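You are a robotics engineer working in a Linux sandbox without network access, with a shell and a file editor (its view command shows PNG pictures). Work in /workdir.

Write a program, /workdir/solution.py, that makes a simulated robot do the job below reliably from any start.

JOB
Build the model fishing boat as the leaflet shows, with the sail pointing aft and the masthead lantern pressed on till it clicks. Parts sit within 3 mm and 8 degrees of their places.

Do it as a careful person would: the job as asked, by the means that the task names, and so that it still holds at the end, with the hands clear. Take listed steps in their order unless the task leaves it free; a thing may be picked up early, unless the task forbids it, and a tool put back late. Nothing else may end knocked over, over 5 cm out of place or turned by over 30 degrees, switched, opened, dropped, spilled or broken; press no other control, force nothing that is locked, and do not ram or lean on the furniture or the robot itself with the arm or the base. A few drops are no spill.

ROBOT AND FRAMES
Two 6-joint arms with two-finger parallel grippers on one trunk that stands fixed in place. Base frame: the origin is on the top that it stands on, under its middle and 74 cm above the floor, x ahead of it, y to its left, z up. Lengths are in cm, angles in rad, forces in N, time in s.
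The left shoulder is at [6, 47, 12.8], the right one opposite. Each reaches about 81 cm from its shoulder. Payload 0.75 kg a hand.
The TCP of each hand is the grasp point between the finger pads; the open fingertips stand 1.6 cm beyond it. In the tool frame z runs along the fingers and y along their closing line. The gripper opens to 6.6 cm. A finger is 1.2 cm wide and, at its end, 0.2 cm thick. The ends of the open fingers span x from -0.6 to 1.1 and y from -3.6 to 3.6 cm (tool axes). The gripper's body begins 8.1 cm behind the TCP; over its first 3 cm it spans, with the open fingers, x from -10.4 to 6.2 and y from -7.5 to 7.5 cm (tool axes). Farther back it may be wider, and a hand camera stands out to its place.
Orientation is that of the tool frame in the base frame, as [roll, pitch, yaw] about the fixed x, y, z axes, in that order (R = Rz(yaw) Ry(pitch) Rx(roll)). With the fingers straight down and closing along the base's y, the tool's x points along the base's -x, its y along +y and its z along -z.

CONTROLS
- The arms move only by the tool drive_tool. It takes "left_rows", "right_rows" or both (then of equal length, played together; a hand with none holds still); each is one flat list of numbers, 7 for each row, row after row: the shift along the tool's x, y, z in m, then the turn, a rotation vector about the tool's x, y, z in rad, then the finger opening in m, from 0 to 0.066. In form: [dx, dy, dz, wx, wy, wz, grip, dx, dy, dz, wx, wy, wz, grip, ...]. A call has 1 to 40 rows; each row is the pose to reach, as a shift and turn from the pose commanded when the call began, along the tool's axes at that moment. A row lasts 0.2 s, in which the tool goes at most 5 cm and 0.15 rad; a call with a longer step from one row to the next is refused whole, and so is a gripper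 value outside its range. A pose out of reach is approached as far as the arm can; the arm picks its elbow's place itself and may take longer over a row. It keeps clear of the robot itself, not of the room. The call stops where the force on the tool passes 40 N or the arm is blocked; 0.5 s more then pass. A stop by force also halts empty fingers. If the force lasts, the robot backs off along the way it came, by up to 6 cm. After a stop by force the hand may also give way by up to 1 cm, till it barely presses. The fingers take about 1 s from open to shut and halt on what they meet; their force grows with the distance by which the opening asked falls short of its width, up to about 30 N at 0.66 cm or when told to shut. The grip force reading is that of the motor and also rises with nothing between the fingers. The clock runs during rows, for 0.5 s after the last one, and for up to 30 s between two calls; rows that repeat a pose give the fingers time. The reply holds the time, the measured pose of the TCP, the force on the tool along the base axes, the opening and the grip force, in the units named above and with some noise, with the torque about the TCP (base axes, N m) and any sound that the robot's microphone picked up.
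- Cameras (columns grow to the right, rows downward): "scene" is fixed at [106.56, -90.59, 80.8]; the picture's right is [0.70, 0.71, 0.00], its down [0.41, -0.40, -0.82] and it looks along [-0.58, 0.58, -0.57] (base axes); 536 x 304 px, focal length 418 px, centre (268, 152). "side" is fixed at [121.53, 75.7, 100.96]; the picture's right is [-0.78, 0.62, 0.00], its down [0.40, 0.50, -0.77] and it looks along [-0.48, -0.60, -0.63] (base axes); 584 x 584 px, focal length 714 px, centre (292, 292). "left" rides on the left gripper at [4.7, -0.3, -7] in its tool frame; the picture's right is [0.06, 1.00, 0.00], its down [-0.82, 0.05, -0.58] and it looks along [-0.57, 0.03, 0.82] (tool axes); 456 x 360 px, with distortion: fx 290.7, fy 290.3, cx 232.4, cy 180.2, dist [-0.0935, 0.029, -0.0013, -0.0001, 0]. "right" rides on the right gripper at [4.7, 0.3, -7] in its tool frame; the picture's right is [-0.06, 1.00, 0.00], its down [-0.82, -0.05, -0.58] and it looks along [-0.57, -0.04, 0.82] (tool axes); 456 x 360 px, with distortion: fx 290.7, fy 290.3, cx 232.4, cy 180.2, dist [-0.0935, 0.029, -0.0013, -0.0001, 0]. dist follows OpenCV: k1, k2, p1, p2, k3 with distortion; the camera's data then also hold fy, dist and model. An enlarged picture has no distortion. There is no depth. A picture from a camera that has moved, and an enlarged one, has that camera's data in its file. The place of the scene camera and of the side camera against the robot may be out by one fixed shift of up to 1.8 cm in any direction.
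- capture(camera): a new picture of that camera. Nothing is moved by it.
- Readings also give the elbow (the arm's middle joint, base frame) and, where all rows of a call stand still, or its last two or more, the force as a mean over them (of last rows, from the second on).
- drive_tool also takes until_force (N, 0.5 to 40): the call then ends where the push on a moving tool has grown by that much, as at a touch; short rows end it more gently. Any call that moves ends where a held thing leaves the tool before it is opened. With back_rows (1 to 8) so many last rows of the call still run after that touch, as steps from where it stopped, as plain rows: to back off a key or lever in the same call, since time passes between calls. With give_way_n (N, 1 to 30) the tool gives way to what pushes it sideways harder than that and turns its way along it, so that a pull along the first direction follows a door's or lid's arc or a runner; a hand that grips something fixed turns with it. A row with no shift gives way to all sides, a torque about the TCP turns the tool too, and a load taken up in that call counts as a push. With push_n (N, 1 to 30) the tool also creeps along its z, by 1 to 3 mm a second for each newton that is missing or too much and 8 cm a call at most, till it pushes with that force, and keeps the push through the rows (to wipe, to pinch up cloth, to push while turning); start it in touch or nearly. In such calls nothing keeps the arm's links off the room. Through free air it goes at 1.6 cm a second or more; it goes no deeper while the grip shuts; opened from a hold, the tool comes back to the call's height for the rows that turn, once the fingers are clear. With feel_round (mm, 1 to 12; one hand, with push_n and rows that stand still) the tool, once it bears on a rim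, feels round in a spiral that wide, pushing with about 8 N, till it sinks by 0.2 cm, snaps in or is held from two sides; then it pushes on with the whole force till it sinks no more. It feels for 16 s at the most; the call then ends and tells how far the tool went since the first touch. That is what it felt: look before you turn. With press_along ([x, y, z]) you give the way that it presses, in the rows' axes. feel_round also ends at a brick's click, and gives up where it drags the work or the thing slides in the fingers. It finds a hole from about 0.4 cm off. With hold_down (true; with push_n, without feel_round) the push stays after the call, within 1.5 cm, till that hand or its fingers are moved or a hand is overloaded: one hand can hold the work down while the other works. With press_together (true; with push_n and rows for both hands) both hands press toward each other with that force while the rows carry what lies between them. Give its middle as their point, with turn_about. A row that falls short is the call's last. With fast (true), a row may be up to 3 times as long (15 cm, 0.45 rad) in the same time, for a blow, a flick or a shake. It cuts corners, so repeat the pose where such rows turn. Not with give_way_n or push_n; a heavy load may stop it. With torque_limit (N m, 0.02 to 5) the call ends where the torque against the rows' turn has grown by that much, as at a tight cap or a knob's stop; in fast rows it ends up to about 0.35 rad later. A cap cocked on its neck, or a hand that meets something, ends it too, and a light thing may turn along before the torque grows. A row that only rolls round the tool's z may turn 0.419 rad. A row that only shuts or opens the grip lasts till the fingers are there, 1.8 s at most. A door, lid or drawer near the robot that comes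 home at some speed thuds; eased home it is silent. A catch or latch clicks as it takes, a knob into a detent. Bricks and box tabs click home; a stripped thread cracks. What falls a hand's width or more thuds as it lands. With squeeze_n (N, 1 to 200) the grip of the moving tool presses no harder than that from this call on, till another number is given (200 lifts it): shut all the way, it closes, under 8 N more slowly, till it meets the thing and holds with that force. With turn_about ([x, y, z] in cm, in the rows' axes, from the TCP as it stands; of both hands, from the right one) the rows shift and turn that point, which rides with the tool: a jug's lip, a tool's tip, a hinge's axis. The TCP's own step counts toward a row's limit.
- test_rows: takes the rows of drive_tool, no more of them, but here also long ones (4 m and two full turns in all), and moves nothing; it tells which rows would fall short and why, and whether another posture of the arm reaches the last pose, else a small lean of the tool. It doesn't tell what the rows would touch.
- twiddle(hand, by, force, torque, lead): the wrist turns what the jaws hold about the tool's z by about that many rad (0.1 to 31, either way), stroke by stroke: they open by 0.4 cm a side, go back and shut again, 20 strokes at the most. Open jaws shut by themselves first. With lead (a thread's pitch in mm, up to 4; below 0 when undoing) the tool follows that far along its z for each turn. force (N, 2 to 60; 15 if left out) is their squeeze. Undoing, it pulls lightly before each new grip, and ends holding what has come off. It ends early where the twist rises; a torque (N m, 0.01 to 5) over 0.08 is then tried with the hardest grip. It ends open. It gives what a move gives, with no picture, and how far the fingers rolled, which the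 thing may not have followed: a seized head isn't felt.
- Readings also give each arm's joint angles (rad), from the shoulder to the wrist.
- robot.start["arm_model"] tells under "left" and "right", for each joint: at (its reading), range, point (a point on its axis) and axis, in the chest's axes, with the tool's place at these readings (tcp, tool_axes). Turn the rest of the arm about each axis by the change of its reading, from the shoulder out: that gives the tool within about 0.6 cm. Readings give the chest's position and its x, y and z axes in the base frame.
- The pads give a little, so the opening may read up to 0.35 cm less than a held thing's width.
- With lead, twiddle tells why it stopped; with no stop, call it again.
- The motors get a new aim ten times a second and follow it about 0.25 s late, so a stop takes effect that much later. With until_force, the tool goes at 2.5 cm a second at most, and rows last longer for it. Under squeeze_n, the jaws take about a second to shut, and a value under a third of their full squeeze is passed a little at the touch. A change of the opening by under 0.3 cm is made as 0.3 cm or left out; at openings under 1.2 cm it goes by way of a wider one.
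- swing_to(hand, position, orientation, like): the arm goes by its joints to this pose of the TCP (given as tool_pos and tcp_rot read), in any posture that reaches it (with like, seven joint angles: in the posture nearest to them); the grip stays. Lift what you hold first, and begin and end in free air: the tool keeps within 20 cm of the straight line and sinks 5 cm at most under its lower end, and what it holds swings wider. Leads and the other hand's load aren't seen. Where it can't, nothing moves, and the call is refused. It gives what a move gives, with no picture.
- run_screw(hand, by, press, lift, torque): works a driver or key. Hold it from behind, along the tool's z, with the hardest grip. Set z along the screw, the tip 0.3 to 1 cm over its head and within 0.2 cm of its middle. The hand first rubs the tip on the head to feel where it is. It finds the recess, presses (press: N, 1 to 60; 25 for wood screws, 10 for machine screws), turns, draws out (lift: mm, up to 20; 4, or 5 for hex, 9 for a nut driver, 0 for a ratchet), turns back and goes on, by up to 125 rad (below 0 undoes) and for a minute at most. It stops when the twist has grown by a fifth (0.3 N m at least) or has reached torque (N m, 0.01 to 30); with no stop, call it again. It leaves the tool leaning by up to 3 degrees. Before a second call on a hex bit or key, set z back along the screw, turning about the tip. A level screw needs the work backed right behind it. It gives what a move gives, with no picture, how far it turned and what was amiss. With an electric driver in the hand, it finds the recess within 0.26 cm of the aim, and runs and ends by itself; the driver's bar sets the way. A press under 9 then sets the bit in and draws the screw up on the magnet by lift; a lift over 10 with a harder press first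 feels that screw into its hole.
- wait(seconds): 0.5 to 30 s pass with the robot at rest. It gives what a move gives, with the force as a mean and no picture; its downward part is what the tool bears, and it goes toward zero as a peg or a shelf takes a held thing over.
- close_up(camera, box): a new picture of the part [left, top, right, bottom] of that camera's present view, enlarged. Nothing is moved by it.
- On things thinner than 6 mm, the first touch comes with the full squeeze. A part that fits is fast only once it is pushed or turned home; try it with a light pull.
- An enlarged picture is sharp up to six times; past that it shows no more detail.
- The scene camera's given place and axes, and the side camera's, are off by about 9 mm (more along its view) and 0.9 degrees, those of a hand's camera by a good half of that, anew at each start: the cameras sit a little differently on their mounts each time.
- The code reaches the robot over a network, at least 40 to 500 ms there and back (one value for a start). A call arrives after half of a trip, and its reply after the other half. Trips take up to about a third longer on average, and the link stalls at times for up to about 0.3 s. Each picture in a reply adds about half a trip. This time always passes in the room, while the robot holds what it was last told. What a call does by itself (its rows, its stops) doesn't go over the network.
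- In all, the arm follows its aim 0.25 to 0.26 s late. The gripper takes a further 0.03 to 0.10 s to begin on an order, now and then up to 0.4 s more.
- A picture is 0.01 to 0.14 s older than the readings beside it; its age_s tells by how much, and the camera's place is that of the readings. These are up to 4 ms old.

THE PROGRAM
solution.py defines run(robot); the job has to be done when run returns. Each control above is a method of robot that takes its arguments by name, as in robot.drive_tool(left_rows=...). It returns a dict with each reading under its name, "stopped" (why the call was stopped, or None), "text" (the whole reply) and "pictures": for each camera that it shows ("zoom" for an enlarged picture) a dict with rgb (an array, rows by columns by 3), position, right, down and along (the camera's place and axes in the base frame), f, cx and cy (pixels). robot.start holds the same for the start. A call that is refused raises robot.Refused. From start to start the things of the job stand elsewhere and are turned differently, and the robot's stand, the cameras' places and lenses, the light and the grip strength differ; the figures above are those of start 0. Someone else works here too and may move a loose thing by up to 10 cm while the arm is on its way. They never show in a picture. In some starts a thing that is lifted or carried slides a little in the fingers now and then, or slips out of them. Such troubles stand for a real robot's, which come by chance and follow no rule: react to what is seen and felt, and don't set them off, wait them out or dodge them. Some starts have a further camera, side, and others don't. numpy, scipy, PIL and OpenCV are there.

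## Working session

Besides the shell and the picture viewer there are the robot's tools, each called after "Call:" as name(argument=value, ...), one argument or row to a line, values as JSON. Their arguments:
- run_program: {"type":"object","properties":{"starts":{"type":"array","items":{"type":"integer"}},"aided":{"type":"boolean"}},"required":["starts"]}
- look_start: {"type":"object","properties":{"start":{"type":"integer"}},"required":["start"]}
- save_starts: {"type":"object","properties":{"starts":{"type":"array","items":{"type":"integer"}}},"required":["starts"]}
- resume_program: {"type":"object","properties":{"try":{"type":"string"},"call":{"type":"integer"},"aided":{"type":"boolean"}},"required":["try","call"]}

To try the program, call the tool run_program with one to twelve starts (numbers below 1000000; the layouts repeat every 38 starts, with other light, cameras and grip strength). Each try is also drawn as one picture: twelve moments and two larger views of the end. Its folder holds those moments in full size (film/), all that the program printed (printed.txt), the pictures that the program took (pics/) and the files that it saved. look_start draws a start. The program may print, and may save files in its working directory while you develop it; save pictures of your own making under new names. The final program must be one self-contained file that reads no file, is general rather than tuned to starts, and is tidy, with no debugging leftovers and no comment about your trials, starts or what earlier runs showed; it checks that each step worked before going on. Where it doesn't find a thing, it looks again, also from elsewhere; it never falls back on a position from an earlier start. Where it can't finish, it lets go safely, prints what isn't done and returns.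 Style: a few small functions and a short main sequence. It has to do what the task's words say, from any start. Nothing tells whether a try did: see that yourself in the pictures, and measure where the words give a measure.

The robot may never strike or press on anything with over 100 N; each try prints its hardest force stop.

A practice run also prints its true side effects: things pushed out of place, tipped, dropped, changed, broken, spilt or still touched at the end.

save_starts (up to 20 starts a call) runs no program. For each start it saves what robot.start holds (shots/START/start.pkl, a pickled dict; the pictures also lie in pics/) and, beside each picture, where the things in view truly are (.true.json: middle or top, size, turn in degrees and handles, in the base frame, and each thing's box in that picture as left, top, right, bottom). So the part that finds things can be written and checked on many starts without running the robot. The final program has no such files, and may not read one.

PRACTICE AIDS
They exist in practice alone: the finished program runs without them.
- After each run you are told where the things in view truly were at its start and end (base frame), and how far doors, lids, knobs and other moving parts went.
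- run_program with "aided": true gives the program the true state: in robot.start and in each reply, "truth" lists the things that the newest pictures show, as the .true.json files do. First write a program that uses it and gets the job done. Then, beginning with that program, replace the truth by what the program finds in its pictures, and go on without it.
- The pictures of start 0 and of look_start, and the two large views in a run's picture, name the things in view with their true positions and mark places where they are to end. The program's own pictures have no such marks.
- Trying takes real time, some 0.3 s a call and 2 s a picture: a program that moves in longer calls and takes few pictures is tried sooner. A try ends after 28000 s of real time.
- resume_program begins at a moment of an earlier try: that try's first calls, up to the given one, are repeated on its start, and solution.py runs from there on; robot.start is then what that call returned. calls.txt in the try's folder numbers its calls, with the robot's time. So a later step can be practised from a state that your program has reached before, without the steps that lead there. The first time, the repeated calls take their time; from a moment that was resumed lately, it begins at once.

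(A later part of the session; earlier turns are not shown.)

View /workdir/tmp/all_scene.png

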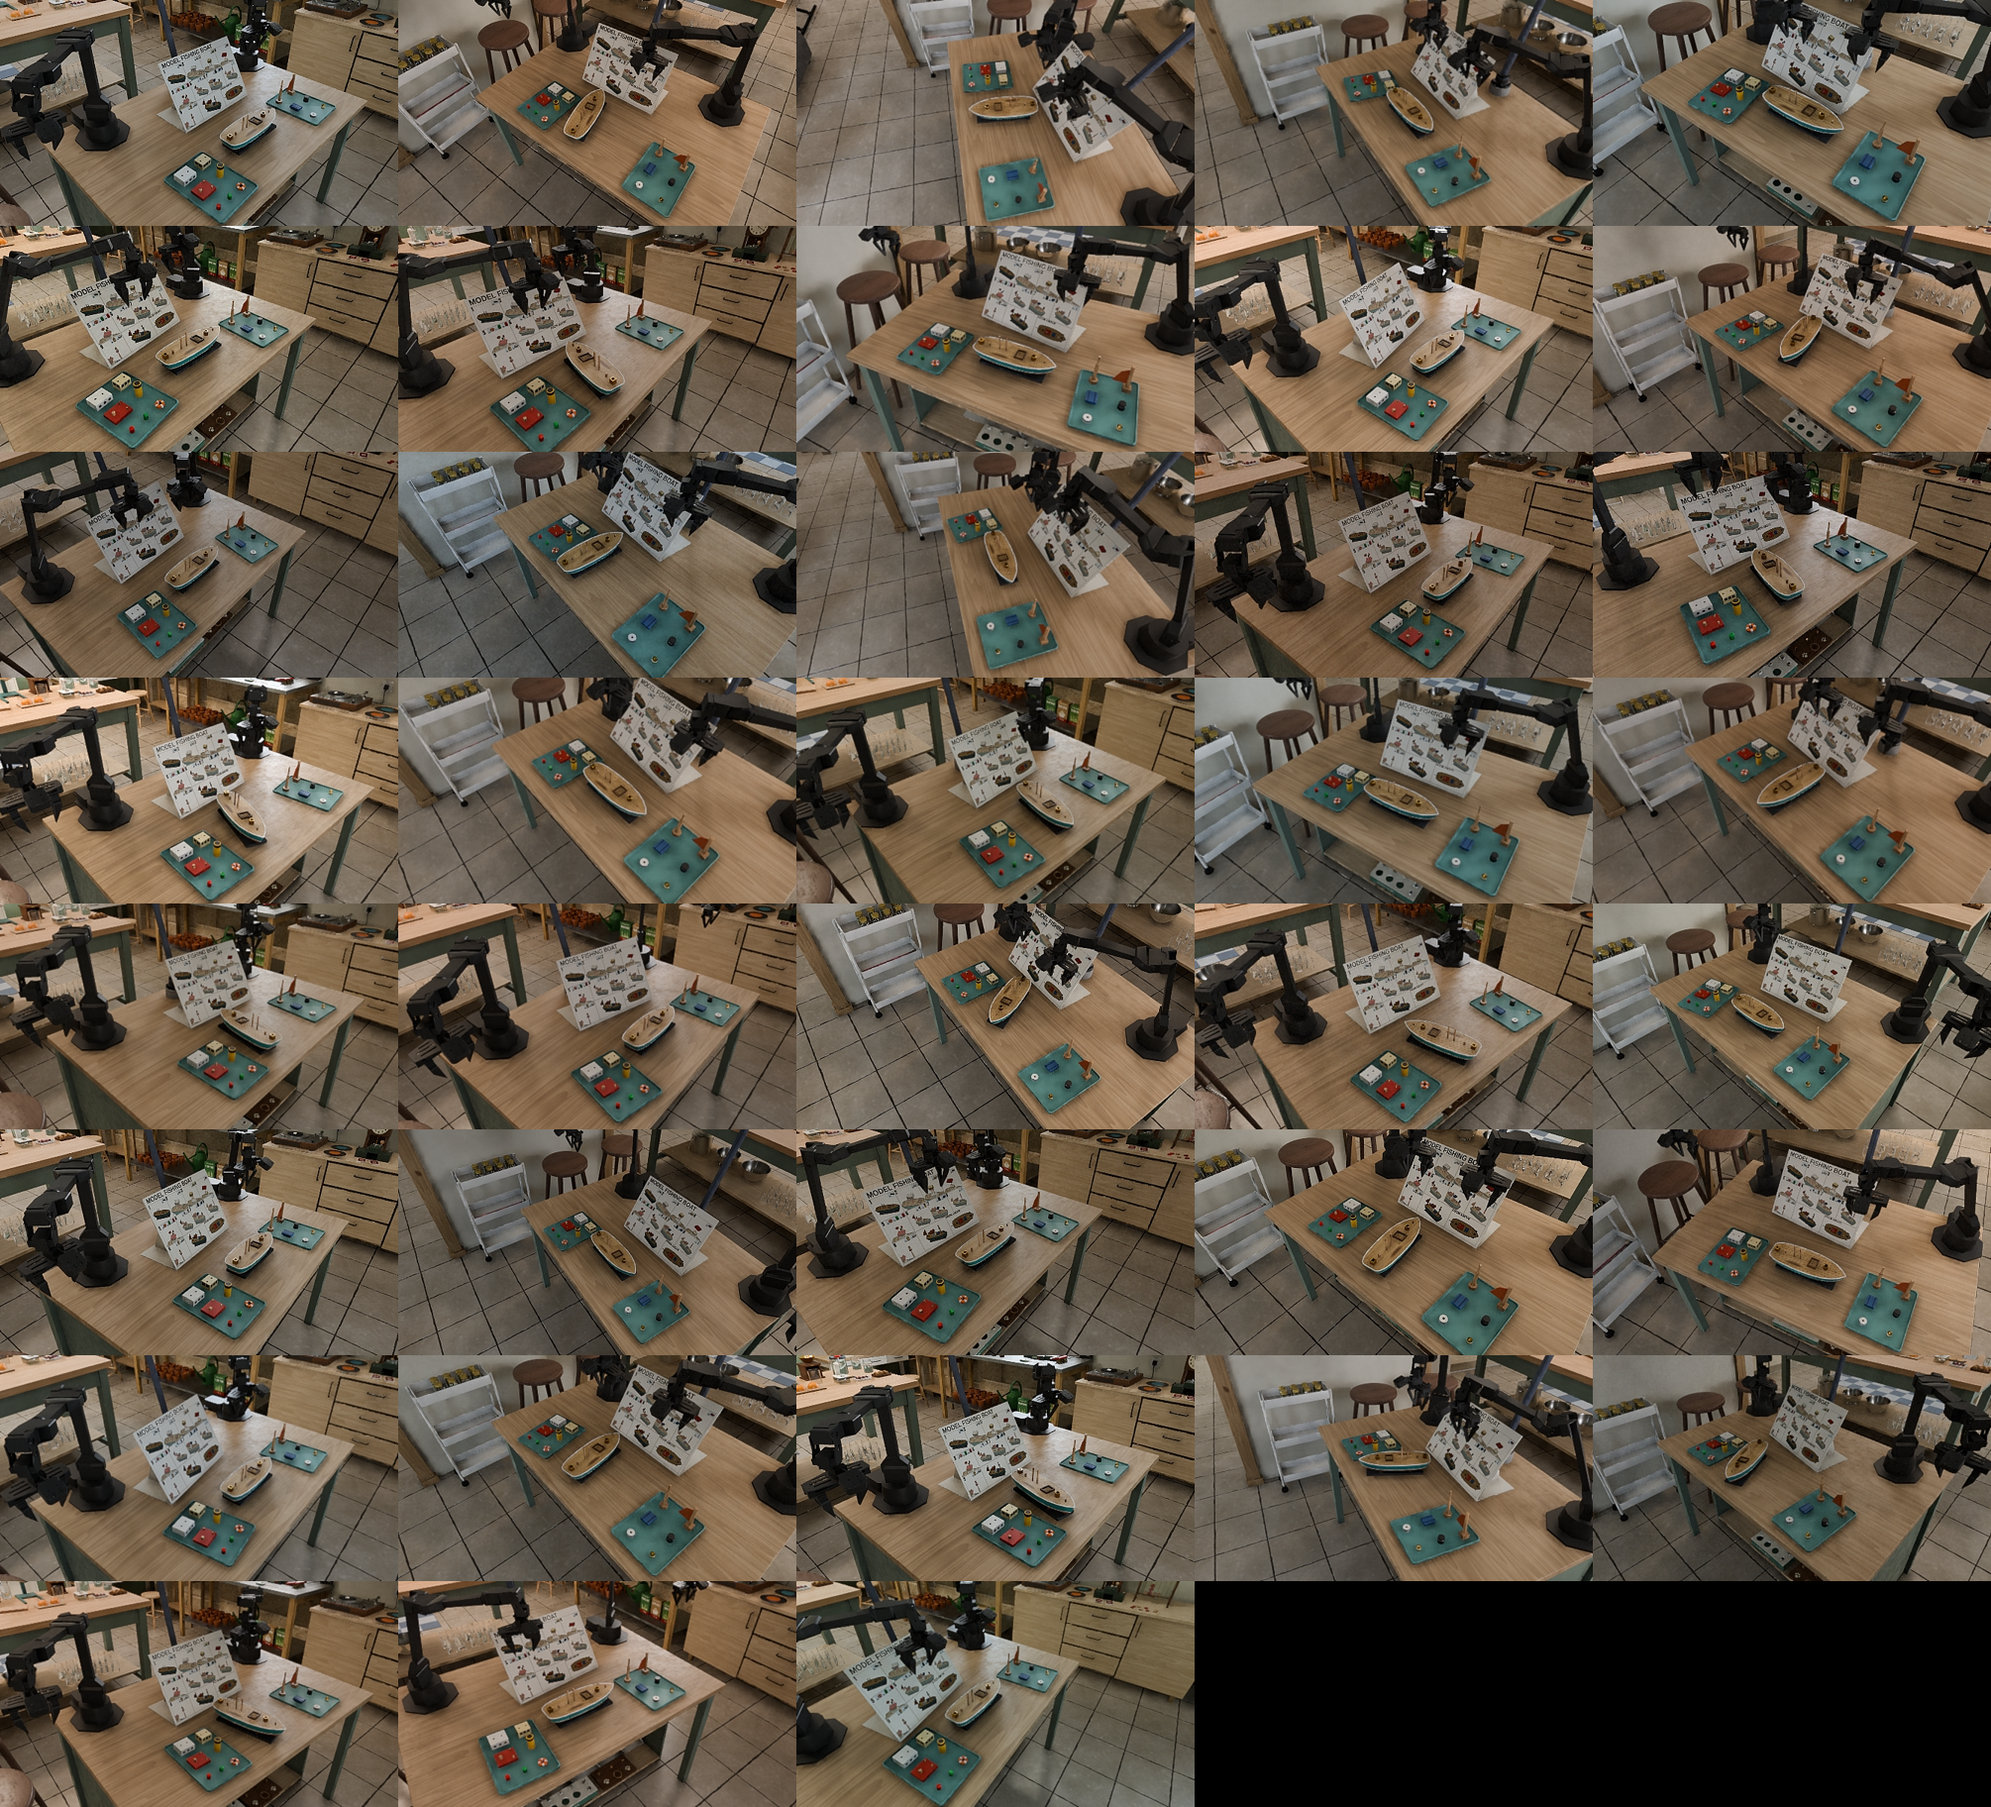

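View /workdir/tmp/all_side.png

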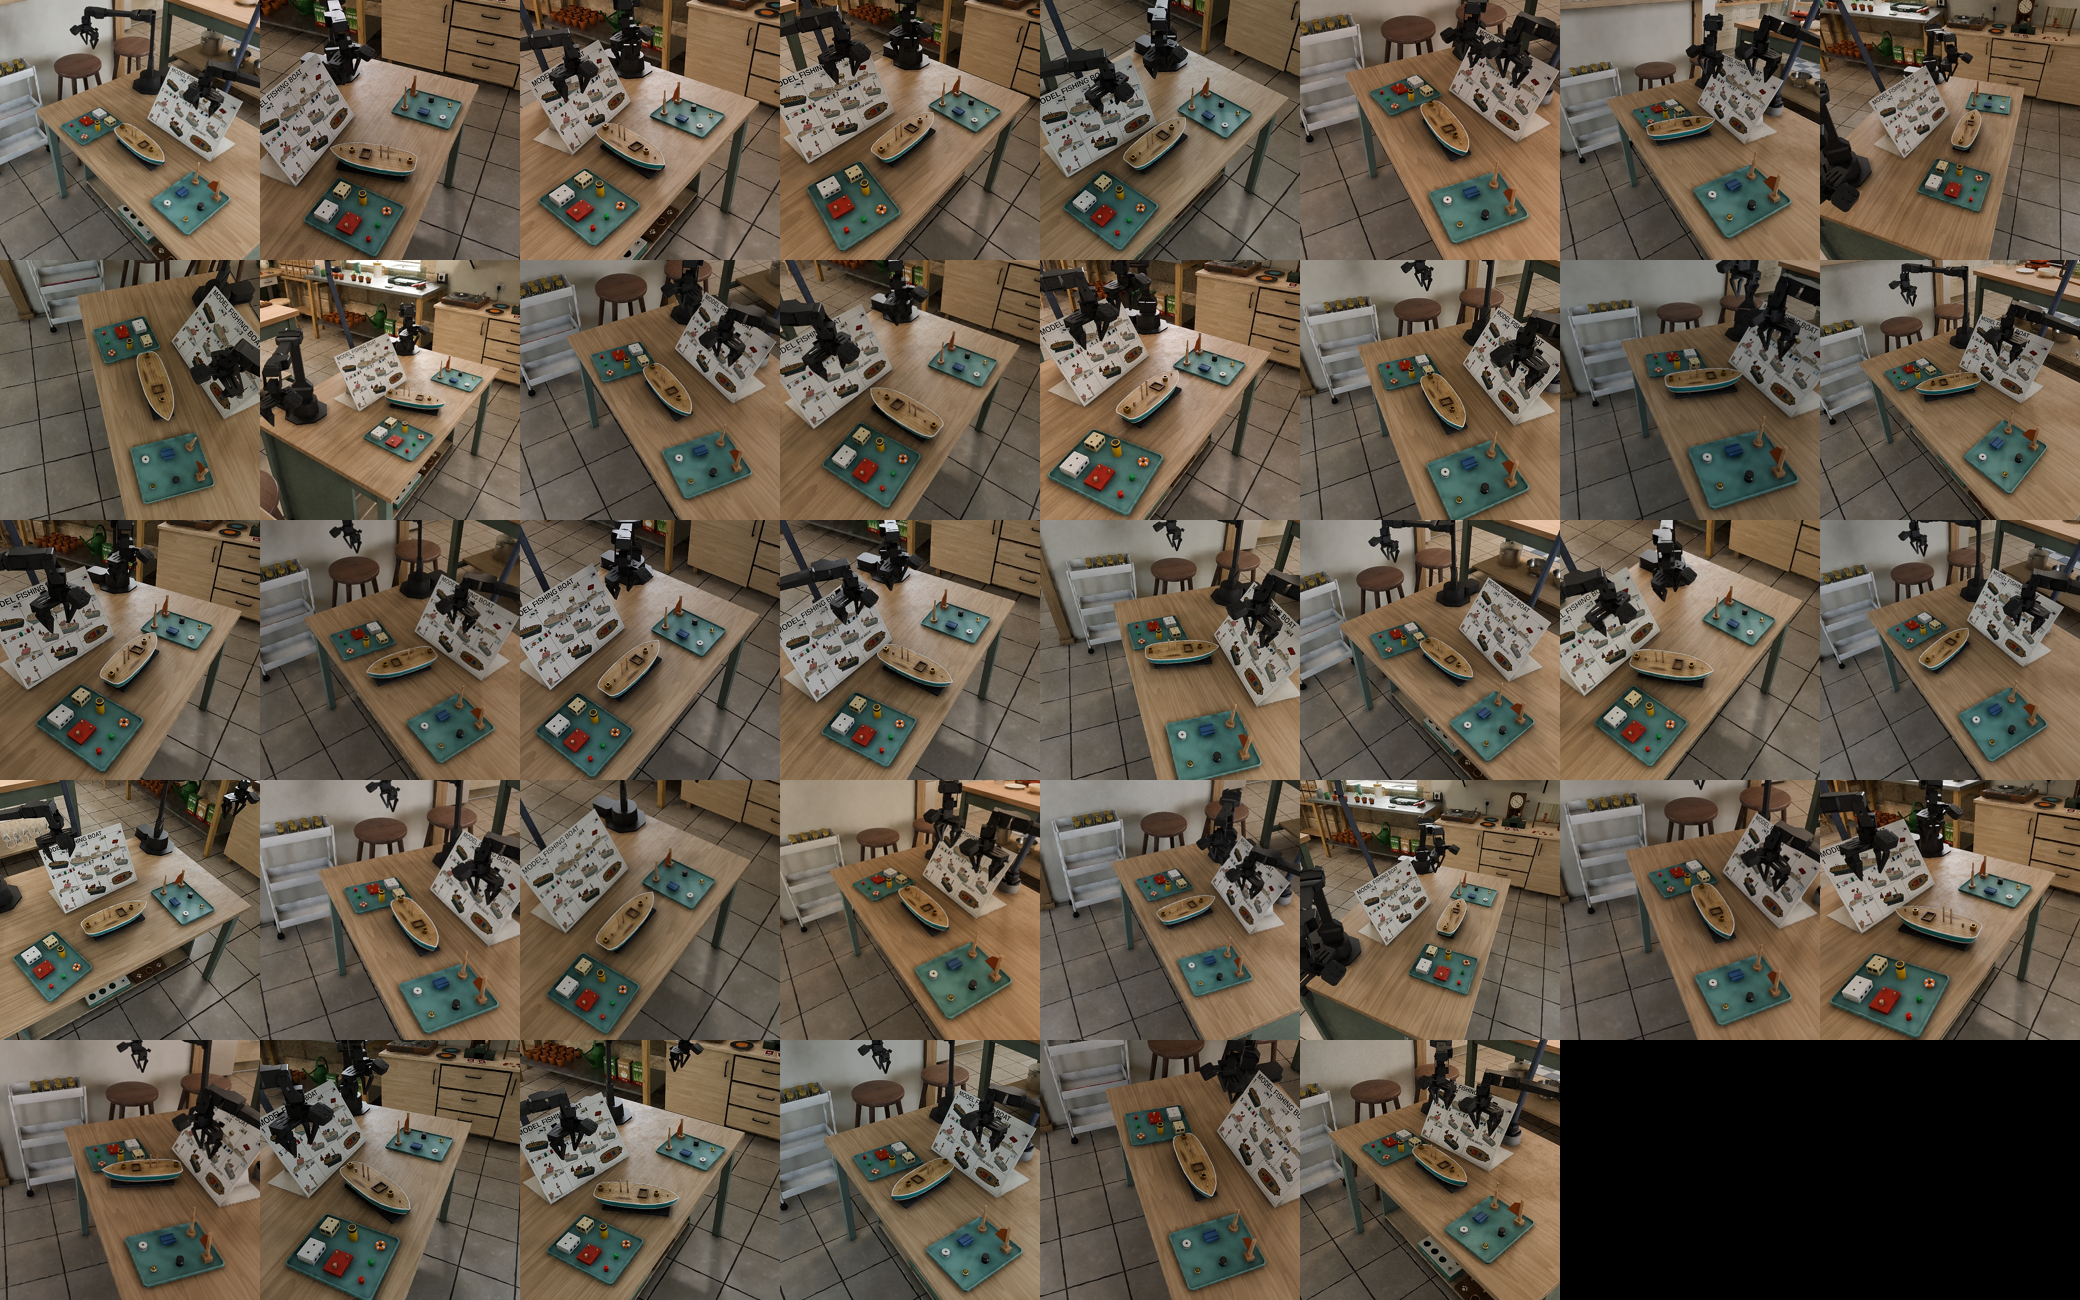

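```bash
cd /workdir; python - <<'E'
import json
for s in (18,24,21,1):
  for c in ('side','scene'):
    print(s,c,[t for t in json.load(open(f'shots/{s}/pics/000_{c}.true.json'))['things'] if 'leaf' in t['name']])
E
cat > solution.py <<'E'
import numpy as np, cv2
def run(robot):
    p0=robot.start['pictures']['side']
    big=np.zeros((584*6,584*6,3),np.uint8)
    for i in range(3):
        for j in range(4):
            x,y=0+97*i,60+97*j
            p=robot.close_up(camera='side',box=[x,y,x+97.33,y+97.33])['pictures']['zoom']
            big[y*6:y*6+584,x*6:x*6+584]=p['rgb']
    cv2.imwrite('leaf_big.png',big[360:360+4*582,:3*582,::-1])
E
```

```text
18 side [{'name': 'boat leaflet', 'centre': [19.9, -8.1, 13.3], 'size': [42.0, 19.3, 26.5], 'yaw': 90.0, 'tilt': 0, 'foot_top_z': [0.0, 26.5], 'box': [0, 97, 235, 383]}]
18 scene [{'name': 'boat leaflet', 'centre': [19.9, -8.1, 13.3], 'size': [42.0, 19.3, 26.5], 'yaw': 90.0, 'tilt': 0, 'foot_top_z': [0.0, 26.5], 'box': [250, 29, 399, 162]}]
24 side [{'name': 'boat leaflet', 'centre': [20.1, -2.7, 13.3], 'size': [42.0, 19.3, 26.5], 'yaw': 95.0, 'tilt': 0, 'foot_top_z': [0.0, 26.5], 'box': [87, 96, 308, 301]}]
24 scene [{'name': 'boat leaflet', 'centre': [20.1, -2.7, 13.3], 'size': [42.0, 19.3, 26.5], 'yaw': 95.0, 'tilt': 0, 'foot_top_z': [0.0, 26.5], 'box': [226, 41, 349, 160]}]
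21 side []
21 scene []
1 side [{'name': 'boat leaflet', 'centre': [19.8, 0.0, 13.3], 'size': [42.0, 19.3, 26.5], 'yaw': 90.0, 'tilt': 0, 'foot_top_z': [0.0, 26.5], 'box': [0, 119, 212, 420]}]
1 scene [{'name': 'boat leaflet', 'centre': [19.8, 0.0, 13.3], 'size': [42.0, 19.3, 26.5], 'yaw': 90.0, 'tilt': 0, 'foot_top_z': [0.0, 26.5], 'box': [248, 31, 377, 155]}]
```

Call:
run_program(
  starts=[18],
  aided=true,
)

```text
start 18: the program ran to its end; ended at 8 s after 12 calls; force stops 0; side effects: none; picture: runs/004_start18/film.png
truly, at the start (base frame, cm): model boat hull middle [49.0, -5.0, 6.2], turned 90.0 degrees; cabin block middle [43.6, -37.6, 1.7], turned 91.0 degrees; wheelhouse block middle [43.5, -28.6, 1.9], turned 91.0 degrees; wheelhouse roof middle [52.1, -37.6, 1.7], turned 91.0 degrees; boat funnel middle [51.5, -28.6, 3.1], turned 91.0 degrees; red side lantern middle [60.1, -39.5, 1.4], turned 91.0 degrees; green side lantern middle [60.1, -34.0, 1.4], turned 91.0 degrees; model lifebuoy middle [60.0, -28.0, 1.0], turned 91.0 degrees; foremast middle [43.7, 23.1, 6.5], turned 90.0 degrees; mizzen sail middle [43.8, 31.6, 6.0], turned 90.0 degrees; hatch cover middle [52.2, 23.5, 1.4], turned 90.0 degrees; model capstan middle [52.3, 33.0, 1.8], turned 90.0 degrees; lookout barrel middle [60.7, 23.5, 1.2], turned 90.0 degrees; masthead lantern middle [60.8, 33.0, 1.6], turned 90.0 degrees; boat leaflet middle [19.9, -8.1, 13.3], turned 90.0 degrees; teal parts tray middle [52.3, 28.0, 1.2], turned 90.0 degrees
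truly, at the end (base frame, cm): model boat hull middle [49.0, -5.0, 6.2], turned 90.0 degrees; cabin block middle [43.6, -37.6, 1.7], turned 91.0 degrees; wheelhouse block middle [43.5, -28.6, 1.9], turned 91.0 degrees; wheelhouse roof middle [52.1, -37.6, 1.7], turned 91.0 degrees; boat funnel middle [51.5, -28.6, 3.1], turned 91.0 degrees; red side lantern middle [60.1, -39.5, 1.4], turned 91.0 degrees; green side lantern middle [60.1, -34.0, 1.4], turned 91.0 degrees; model lifebuoy middle [60.0, -28.0, 1.0], turned 91.0 degrees; foremast middle [43.7, 23.1, 6.5], turned 90.0 degrees; mizzen sail middle [43.8, 31.6, 6.0], turned 90.0 degrees; hatch cover middle [52.2, 23.5, 1.4], turned 90.0 degrees; model capstan middle [52.3, 33.0, 1.8], turned 90.0 degrees; lookout barrel middle [60.7, 23.5, 1.2], turned 90.0 degrees; masthead lantern middle [60.8, 33.0, 1.6], turned 90.0 degrees; boat leaflet middle [19.9, -8.1, 13.3], turned 90.0 degrees; teal parts tray middle [52.3, 28.0, 1.2], turned 90.0 degrees
```

```bash
cd /workdir; ls runs/004_start18 .; python -c "
import cv2
im=cv2.imread('runs/004_start18/leaf_big.png'); print(im.shape)
cv2.imwrite('tmp/a.png',im[200:1950,:1450])"
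```

```text
.:
pics
runs
shots
solution.py
start0
tmp

runs/004_start18:
calls.txt
film
film.png
leaf_big.png
pics
printed.txt
solution.py
(2328, 1746, 3)
```

View /workdir/tmp/a.png

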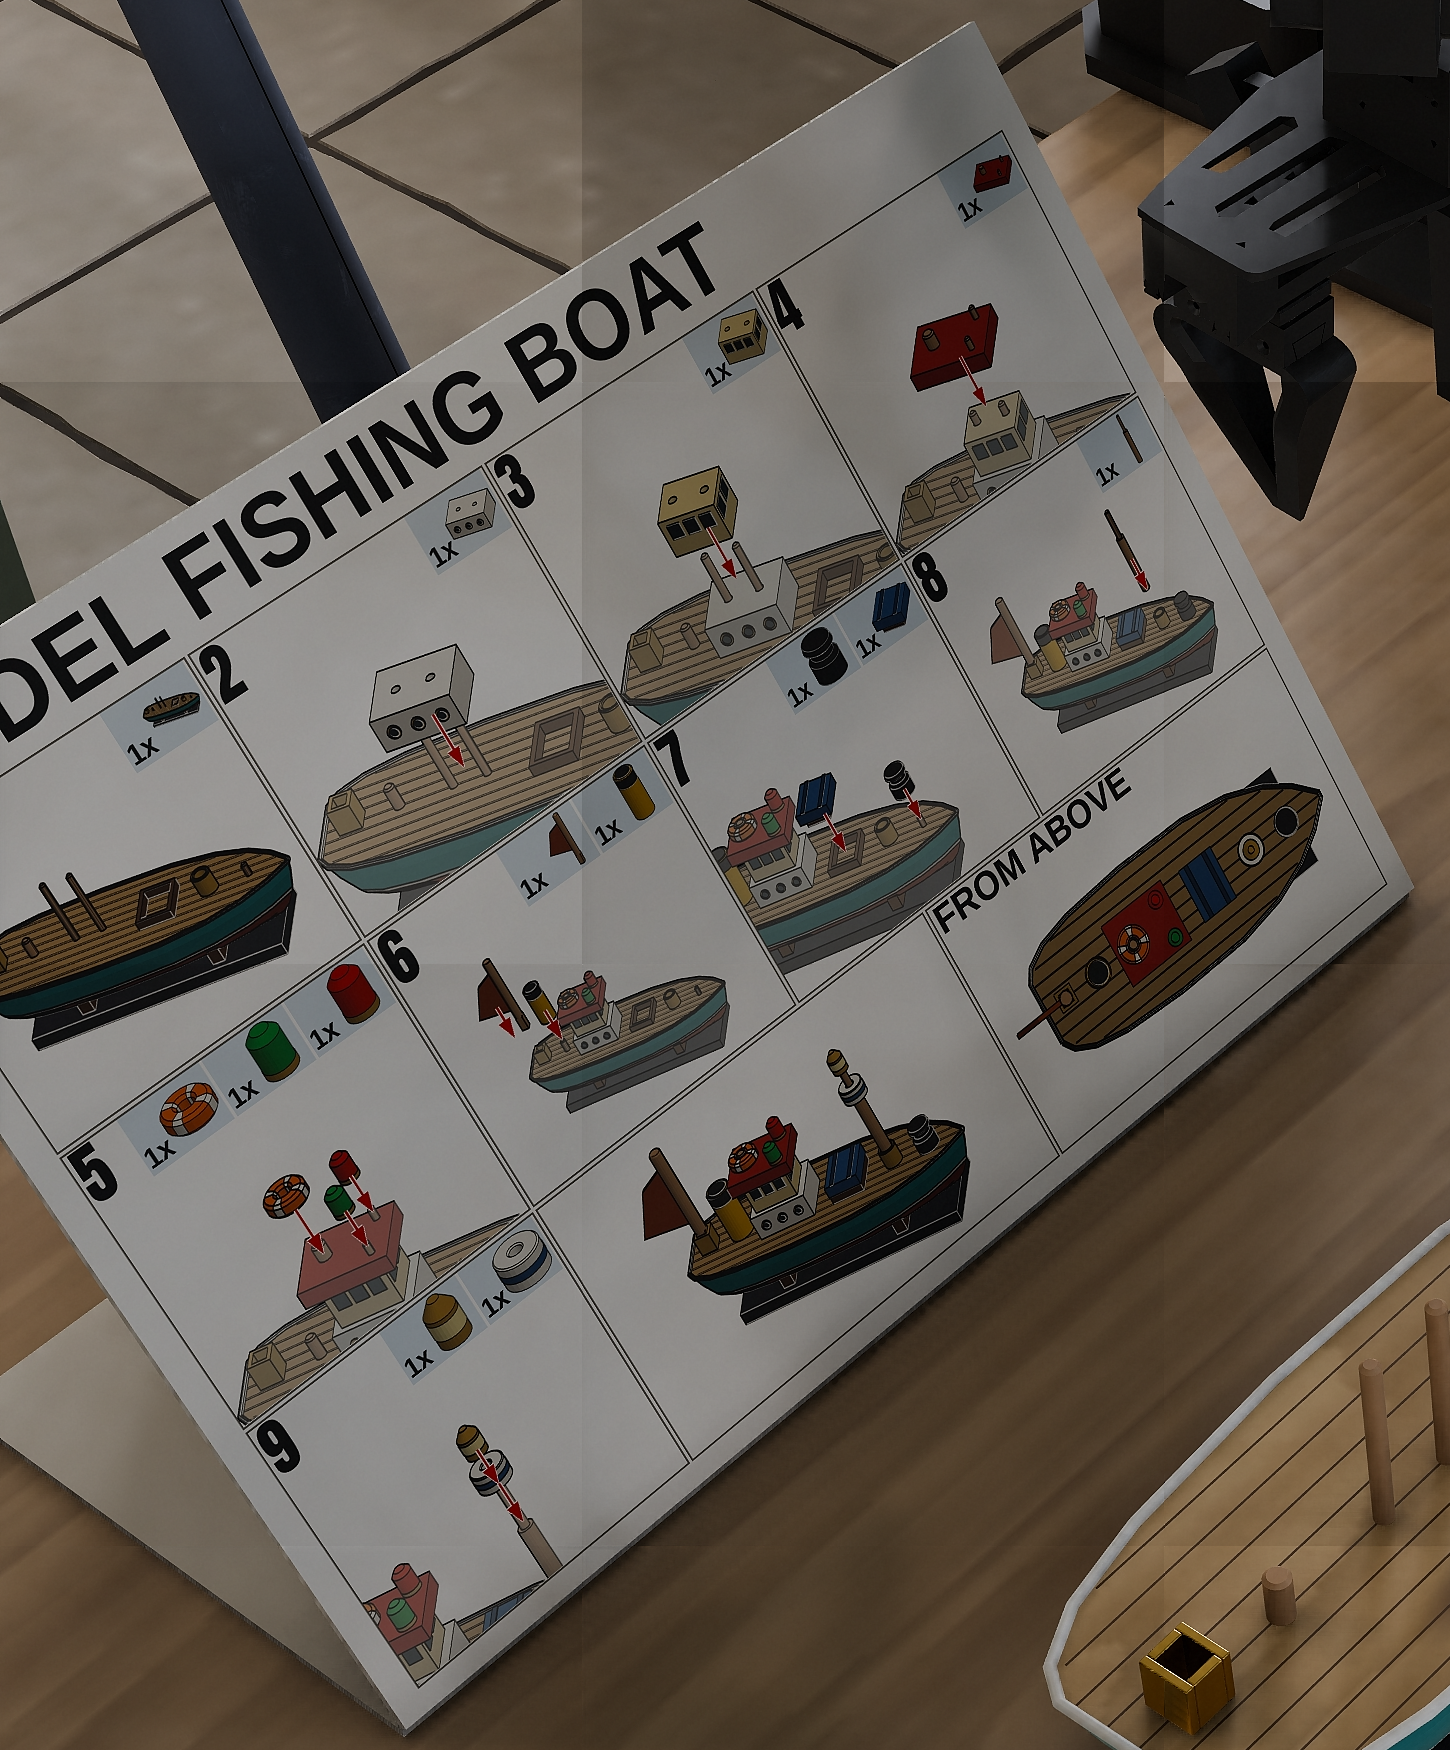

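```bash
cd /workdir; mkdir -p dev; cat > dev/base0.py <<'E'
import numpy as np, cv2, pickle, time, os
from scipy.spatial.transform import Rotation as Rot
LOG=[]
def down(yaw_deg,pitch=0):
    return (Rot.from_euler('z',yaw_deg,degrees=True)*Rot.from_euler('y',-pitch,degrees=True)).as_matrix()@np.diag([-1.,1,-1])
class A:
    def __init__(s,robot):
        s.r=robot; s.last=robot.start; s.grip={'left':6.6,'right':6.6}
    def pose(s,h):
        return np.array(s.last[h+'_tool_pos']),Rot.from_euler('xyz',s.last[h+'_tcp_rot']).as_matrix()
    def rows(s,h,rows,**kw):
        r=s.r.drive_tool(**{h+'_rows':[float(v) for v in np.ravel(rows)]},**kw)
        s.last={**s.last,**r}; LOG.append(('drive',h,np.array(rows),kw,{k:v for k,v in r.items() if k!='pictures'}))
        return r
    def go(s,h,p,R,grip=None,step=3.0,hold=1,**kw):
        if grip is not None: s.grip[h]=grip
        p0,R0=s.pose(h)
        d=R0.T@(np.array(p)-p0); w=Rot.from_matrix(R0.T@R).as_rotvec()
        n=int(max(1,np.ceil(np.linalg.norm(d)/step),np.ceil(np.linalg.norm(w)/0.13)))
        rows=[[*(d*k/n/100),*(w*k/n),s.grip[h]/100] for k in list(range(1,n+1))+[n]*hold]
        r=s.rows(h,rows,**kw)
        p1,R1=s.pose(h)
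        print(h,'go',np.round(p,2),'err',np.round(p1-p,2),np.round(np.degrees(Rot.from_matrix(R1@R.T).as_rotvec()),2),r['stopped'],r[h+'_contact_force'],r['time_s'])
        return r
    def pic(s,cam,box=None,tag=''):
        r=s.r.capture(camera=cam) if box is None else s.r.close_up(camera=cam,box=[float(b) for b in box])
        p=r['pictures'][cam if box is None else 'zoom']
        LOG.append(('pic',cam,tag,p,{k:v for k,v in s.last.items() if k!='pictures'}))
        return p
    def zoom(s,cam,p,X,rad,tag=''):
        v=np.array(X)-p['position']; z=v@p['along']
        u=p['cx']+p['f']*(v@p['right'])/z; w=p['cy']+p['f']*(v@p['down'])/z; r=max(p['f']*rad/z,p['rgb'].shape[0]/12)
        H,W=p['rgb'].shape[:2]
        try: return s.pic(cam,[max(u-r,0),max(w-r,0),min(u+r,W),min(w+r,H)],tag)
        except s.r.Refused as e: print('refused',e)
def save(): pickle.dump(LOG,open('log.pkl','wb'))
E
cat dev/base0.py > solution.py; cat >> solution.py <<'E'
def run(robot):
    print(os.getcwd(), os.cpu_count())
    t0=time.time()
    a=A(robot)
    T={t['name']:np.array(t['centre']) for t in robot.start['truth']} if isinstance(robot.start['truth'],list) else None
    print(robot.start['truth'][:2] if T else robot.start['truth'])
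    r=a.go('right',[44,-35,22],down(0)); print(r.keys(), r['text'], r['pictures'].keys())
    r=a.go('right',[44,-35,22],down(0))
    r=robot.capture(camera='right'); print(r.keys(),r['text'])
    p=a.pic('right')
    a.go('left',[40,29,25],down(0)); a.go('left',[40,29,25],down(0))
    p=a.pic('left')
    a.go('right',[49,-15,22],down(90)); a.go('right',[49,-15,22],down(90))
    p=a.pic('right')
    print('real',time.time()-t0)
    for ax in range(3):
        for d in [0.1]*8+[-0.1]*16+[0.1]*8:
            v=np.zeros(3); v[ax]=d
            r=a.rows('right',[[*(down(90).T@v/100),0,0,0,0.066]])
            print(ax,d,r['right_tool_pos'],r['right_tcp_rot'],r['right_joint angles'],r['right_contact_force'],r['time_s'])
    print('real',time.time()-t0)
    save()
E
```

```text
(no output)
```

Call:
run_program(
  starts=[0],
  aided=true,
)

```text
start 0: the program ran to its end; ended at 100 s after 106 calls; force stops 0; side effects: none; picture: runs/005_start0/film.png
truly, at the start (base frame, cm): model boat hull middle [49.0, -5.0, 6.2], turned 90.0 degrees; cabin block middle [47.8, -39.9, 1.7], turned 93.0 degrees; wheelhouse block middle [47.3, -30.9, 1.9], turned 93.0 degrees; wheelhouse roof middle [56.3, -39.5, 1.7], turned 93.0 degrees; boat funnel middle [55.3, -30.5, 3.1], turned 93.0 degrees; red side lantern middle [64.4, -41.1, 1.4], turned 93.0 degrees; green side lantern middle [64.1, -35.6, 1.4], turned 93.0 degrees; model lifebuoy middle [63.8, -29.6, 1.0], turned 93.0 degrees; foremast middle [43.4, 24.2, 6.5], turned 91.0 degrees; mizzen sail middle [43.2, 32.7, 6.0], turned 91.0 degrees; hatch cover middle [51.8, 24.9, 1.4], turned 91.0 degrees; model capstan middle [51.6, 34.4, 1.8], turned 91.0 degrees; lookout barrel middle [60.3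, 25.1, 1.2], turned 91.0 degrees; masthead lantern middle [60.1, 34.6, 1.6], turned 91.0 degrees; boat leaflet middle [19.3, -1.6, 13.3], turned 91.0 degrees; teal parts tray middle [51.7, 29.4, 1.2], turned 91.0 degrees
truly, at the end (base frame, cm): model boat hull middle [49.0, -5.0, 6.2], turned 90.0 degrees; cabin block middle [47.8, -39.9, 1.7], turned 93.0 degrees; wheelhouse block middle [47.3, -30.9, 1.9], turned 93.0 degrees; wheelhouse roof middle [56.3, -39.5, 1.7], turned 93.0 degrees; boat funnel middle [55.3, -30.5, 3.1], turned 93.0 degrees; red side lantern middle [64.4, -41.1, 1.4], turned 93.0 degrees; green side lantern middle [64.1, -35.6, 1.4], turned 93.0 degrees; model lifebuoy middle [63.8, -29.6, 1.0], turned 93.0 degrees; foremast middle [43.4, 24.2, 6.5], turned 91.0 degrees; mizzen sail middle [43.2, 32.7, 6.0], turned 91.0 degrees; hatch cover middle [51.8, 24.9, 1.4], turned 91.0 degrees; model capstan middle [51.6, 34.4, 1.8], turned 91.0 degrees; lookout barrel middle [60.3, 25.1, 1.2], turned 91.0 degrees; masthead lantern middle [60.1, 34.6, 1.6], turned 91.0 degrees; teal parts tray middle [51.7, 29.4, 1.2], turned 91.0 degrees; teal parts tray middle [55.6, -35.5, 0.6], turned 93.0 degrees
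41, -0.005, -1.609] [0.632, 0.757, 0.0, 0.431, -0.005, 1.955, -0.902] [9.5, 7.1, 5.1] 82.6
2 -0.1 [48.57, -15.8, 21.13] [3.135, -0.01, -1.607] [0.634, 0.757, 0.0, 0.45, -0.005, 1.944, -0.904] [0.2, 1.1, -2.5] 83.5
2 -0.1 [48.61, -15.79, 20.7] [3.131, -0.014, -1.606] [0.634, 0.757, 0.0, 0.468, -0.005, 1.934, -0.904] [18.9, 12.5, 8.3] 84.4
2 -0.1 [48.57, -15.78, 20.46] [3.13, -0.016, -1.606] [0.634, 0.75, 0.0, 0.489, -0.005, 1.922, -0.906] [20.5, 14.7, 7.1] 85.3
2 -0.1 [48.53, -15.73, 20.45] [3.13, -0.016, -1.604] [0.635, 0.75, 0.0, 0.489, -0.005, 1.922, -0.904] [9.7, 7.5, 1.2] 86.2
2 -0.1 [48.65, -15.78, 20.35] [3.13, -0.014, -1.606] [0.634, 0.75, 0.0, 0.494, -0.005, 1.916, -0.906] [20.1, 13.8, 7.2] 87.1
2 -0.1 [48.64, -15.83, 20.22] [3.128, -0.016, -1.606] [0.634, 0.745, 0.0, 0.506, -0.005, 1.909, -0.906] [21.1, 15.5, 8.1] 88.0
2 -0.1 [48.63, -15.88, 20.05] [3.13, -0.016, -1.605] [0.632, 0.738, 0.0, 0.527, -0.005, 1.897, -0.906] [20.5, 15.1, 7.0] 88.8
2 -0.1 [48.67, -15.84, 19.94] [3.13, -0.016, -1.605] [0.632, 0.738, 0.0, 0.531, -0.005, 1.894, -0.906] [20.4, 14.8, 6.6] 89.7
2 -0.1 [48.66, -15.81, 19.91] [3.13, -0.016, -1.605] [0.634, 0.738, 0.0, 0.531, -0.005, 1.892, -0.906] [20.9, 14.4, 6.9] 90.6
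2 -0.1 [48.7, -15.8, 19.88] [3.13, -0.014, -1.605] [0.634, 0.738, 0.0, 0.534, -0.005, 1.888, -0.906] [21.0, 12.9, 7.2] 91.5
2 -0.1 [48.62, -15.86, 19.72] [3.13, -0.016, -1.605] [0.632, 0.728, 0.0, 0.559, -0.005, 1.876, -0.906] [21.6, 15.6, 7.4] 92.5
2 0.1 [48.53, -15.78, 19.69] [3.128, -0.015, -1.604] [0.635, 0.726, 0.0, 0.56, -0.005, 1.876, -0.904] [1.4, 0.7, -3.6] 93.5
2 0.1 [48.47, -15.72, 19.9] [3.129, -0.014, -1.604] [0.635, 0.726, 0.0, 0.553, -0.005, 1.881, -0.904] [-1.9, -1.2, -5.3] 94.4
2 0.1 [48.46, -15.74, 19.99] [3.129, -0.014, -1.602] [0.637, 0.726, 0.0, 0.55, -0.005, 1.883, -0.904] [-2.0, -1.4, -5.4] 95.2
2 0.1 [48.41, -15.69, 20.24] [3.133, -0.012, -1.602] [0.637, 0.726, 0.0, 0.541, -0.005, 1.888, -0.904] [-3.2, -3.0, -5.5] 96.1
2 0.1 [48.35, -15.67, 20.58] [3.135, -0.01, -1.602] [0.639, 0.726, 0.0, 0.531, -0.005, 1.897, -0.904] [-6.3, -3.7, -5.5] 97.1
2 0.1 [48.39, -15.74, 20.64] [3.136, -0.01, -1.604] [0.637, 0.726, 0.0, 0.527, -0.005, 1.899, -0.904] [-1.9, -2.4, -4.6] 98.0
2 0.1 [48.28, -15.69, 21.3] [3.142, -0.005, -1.602] [0.639, 0.726, 0.0, 0.504, -0.005, 1.913, -0.902] [-11.2, -8.8, -6.8] 98.9
2 0.1 [48.29, -15.71, 21.74] [-3.135, 0.0, -1.604] [0.639, 0.726, 0.0, 0.489, -0.005, 1.922, -0.901] [-15.9, -11.0, -8.1] 99.8
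real 76.71614503860474
```

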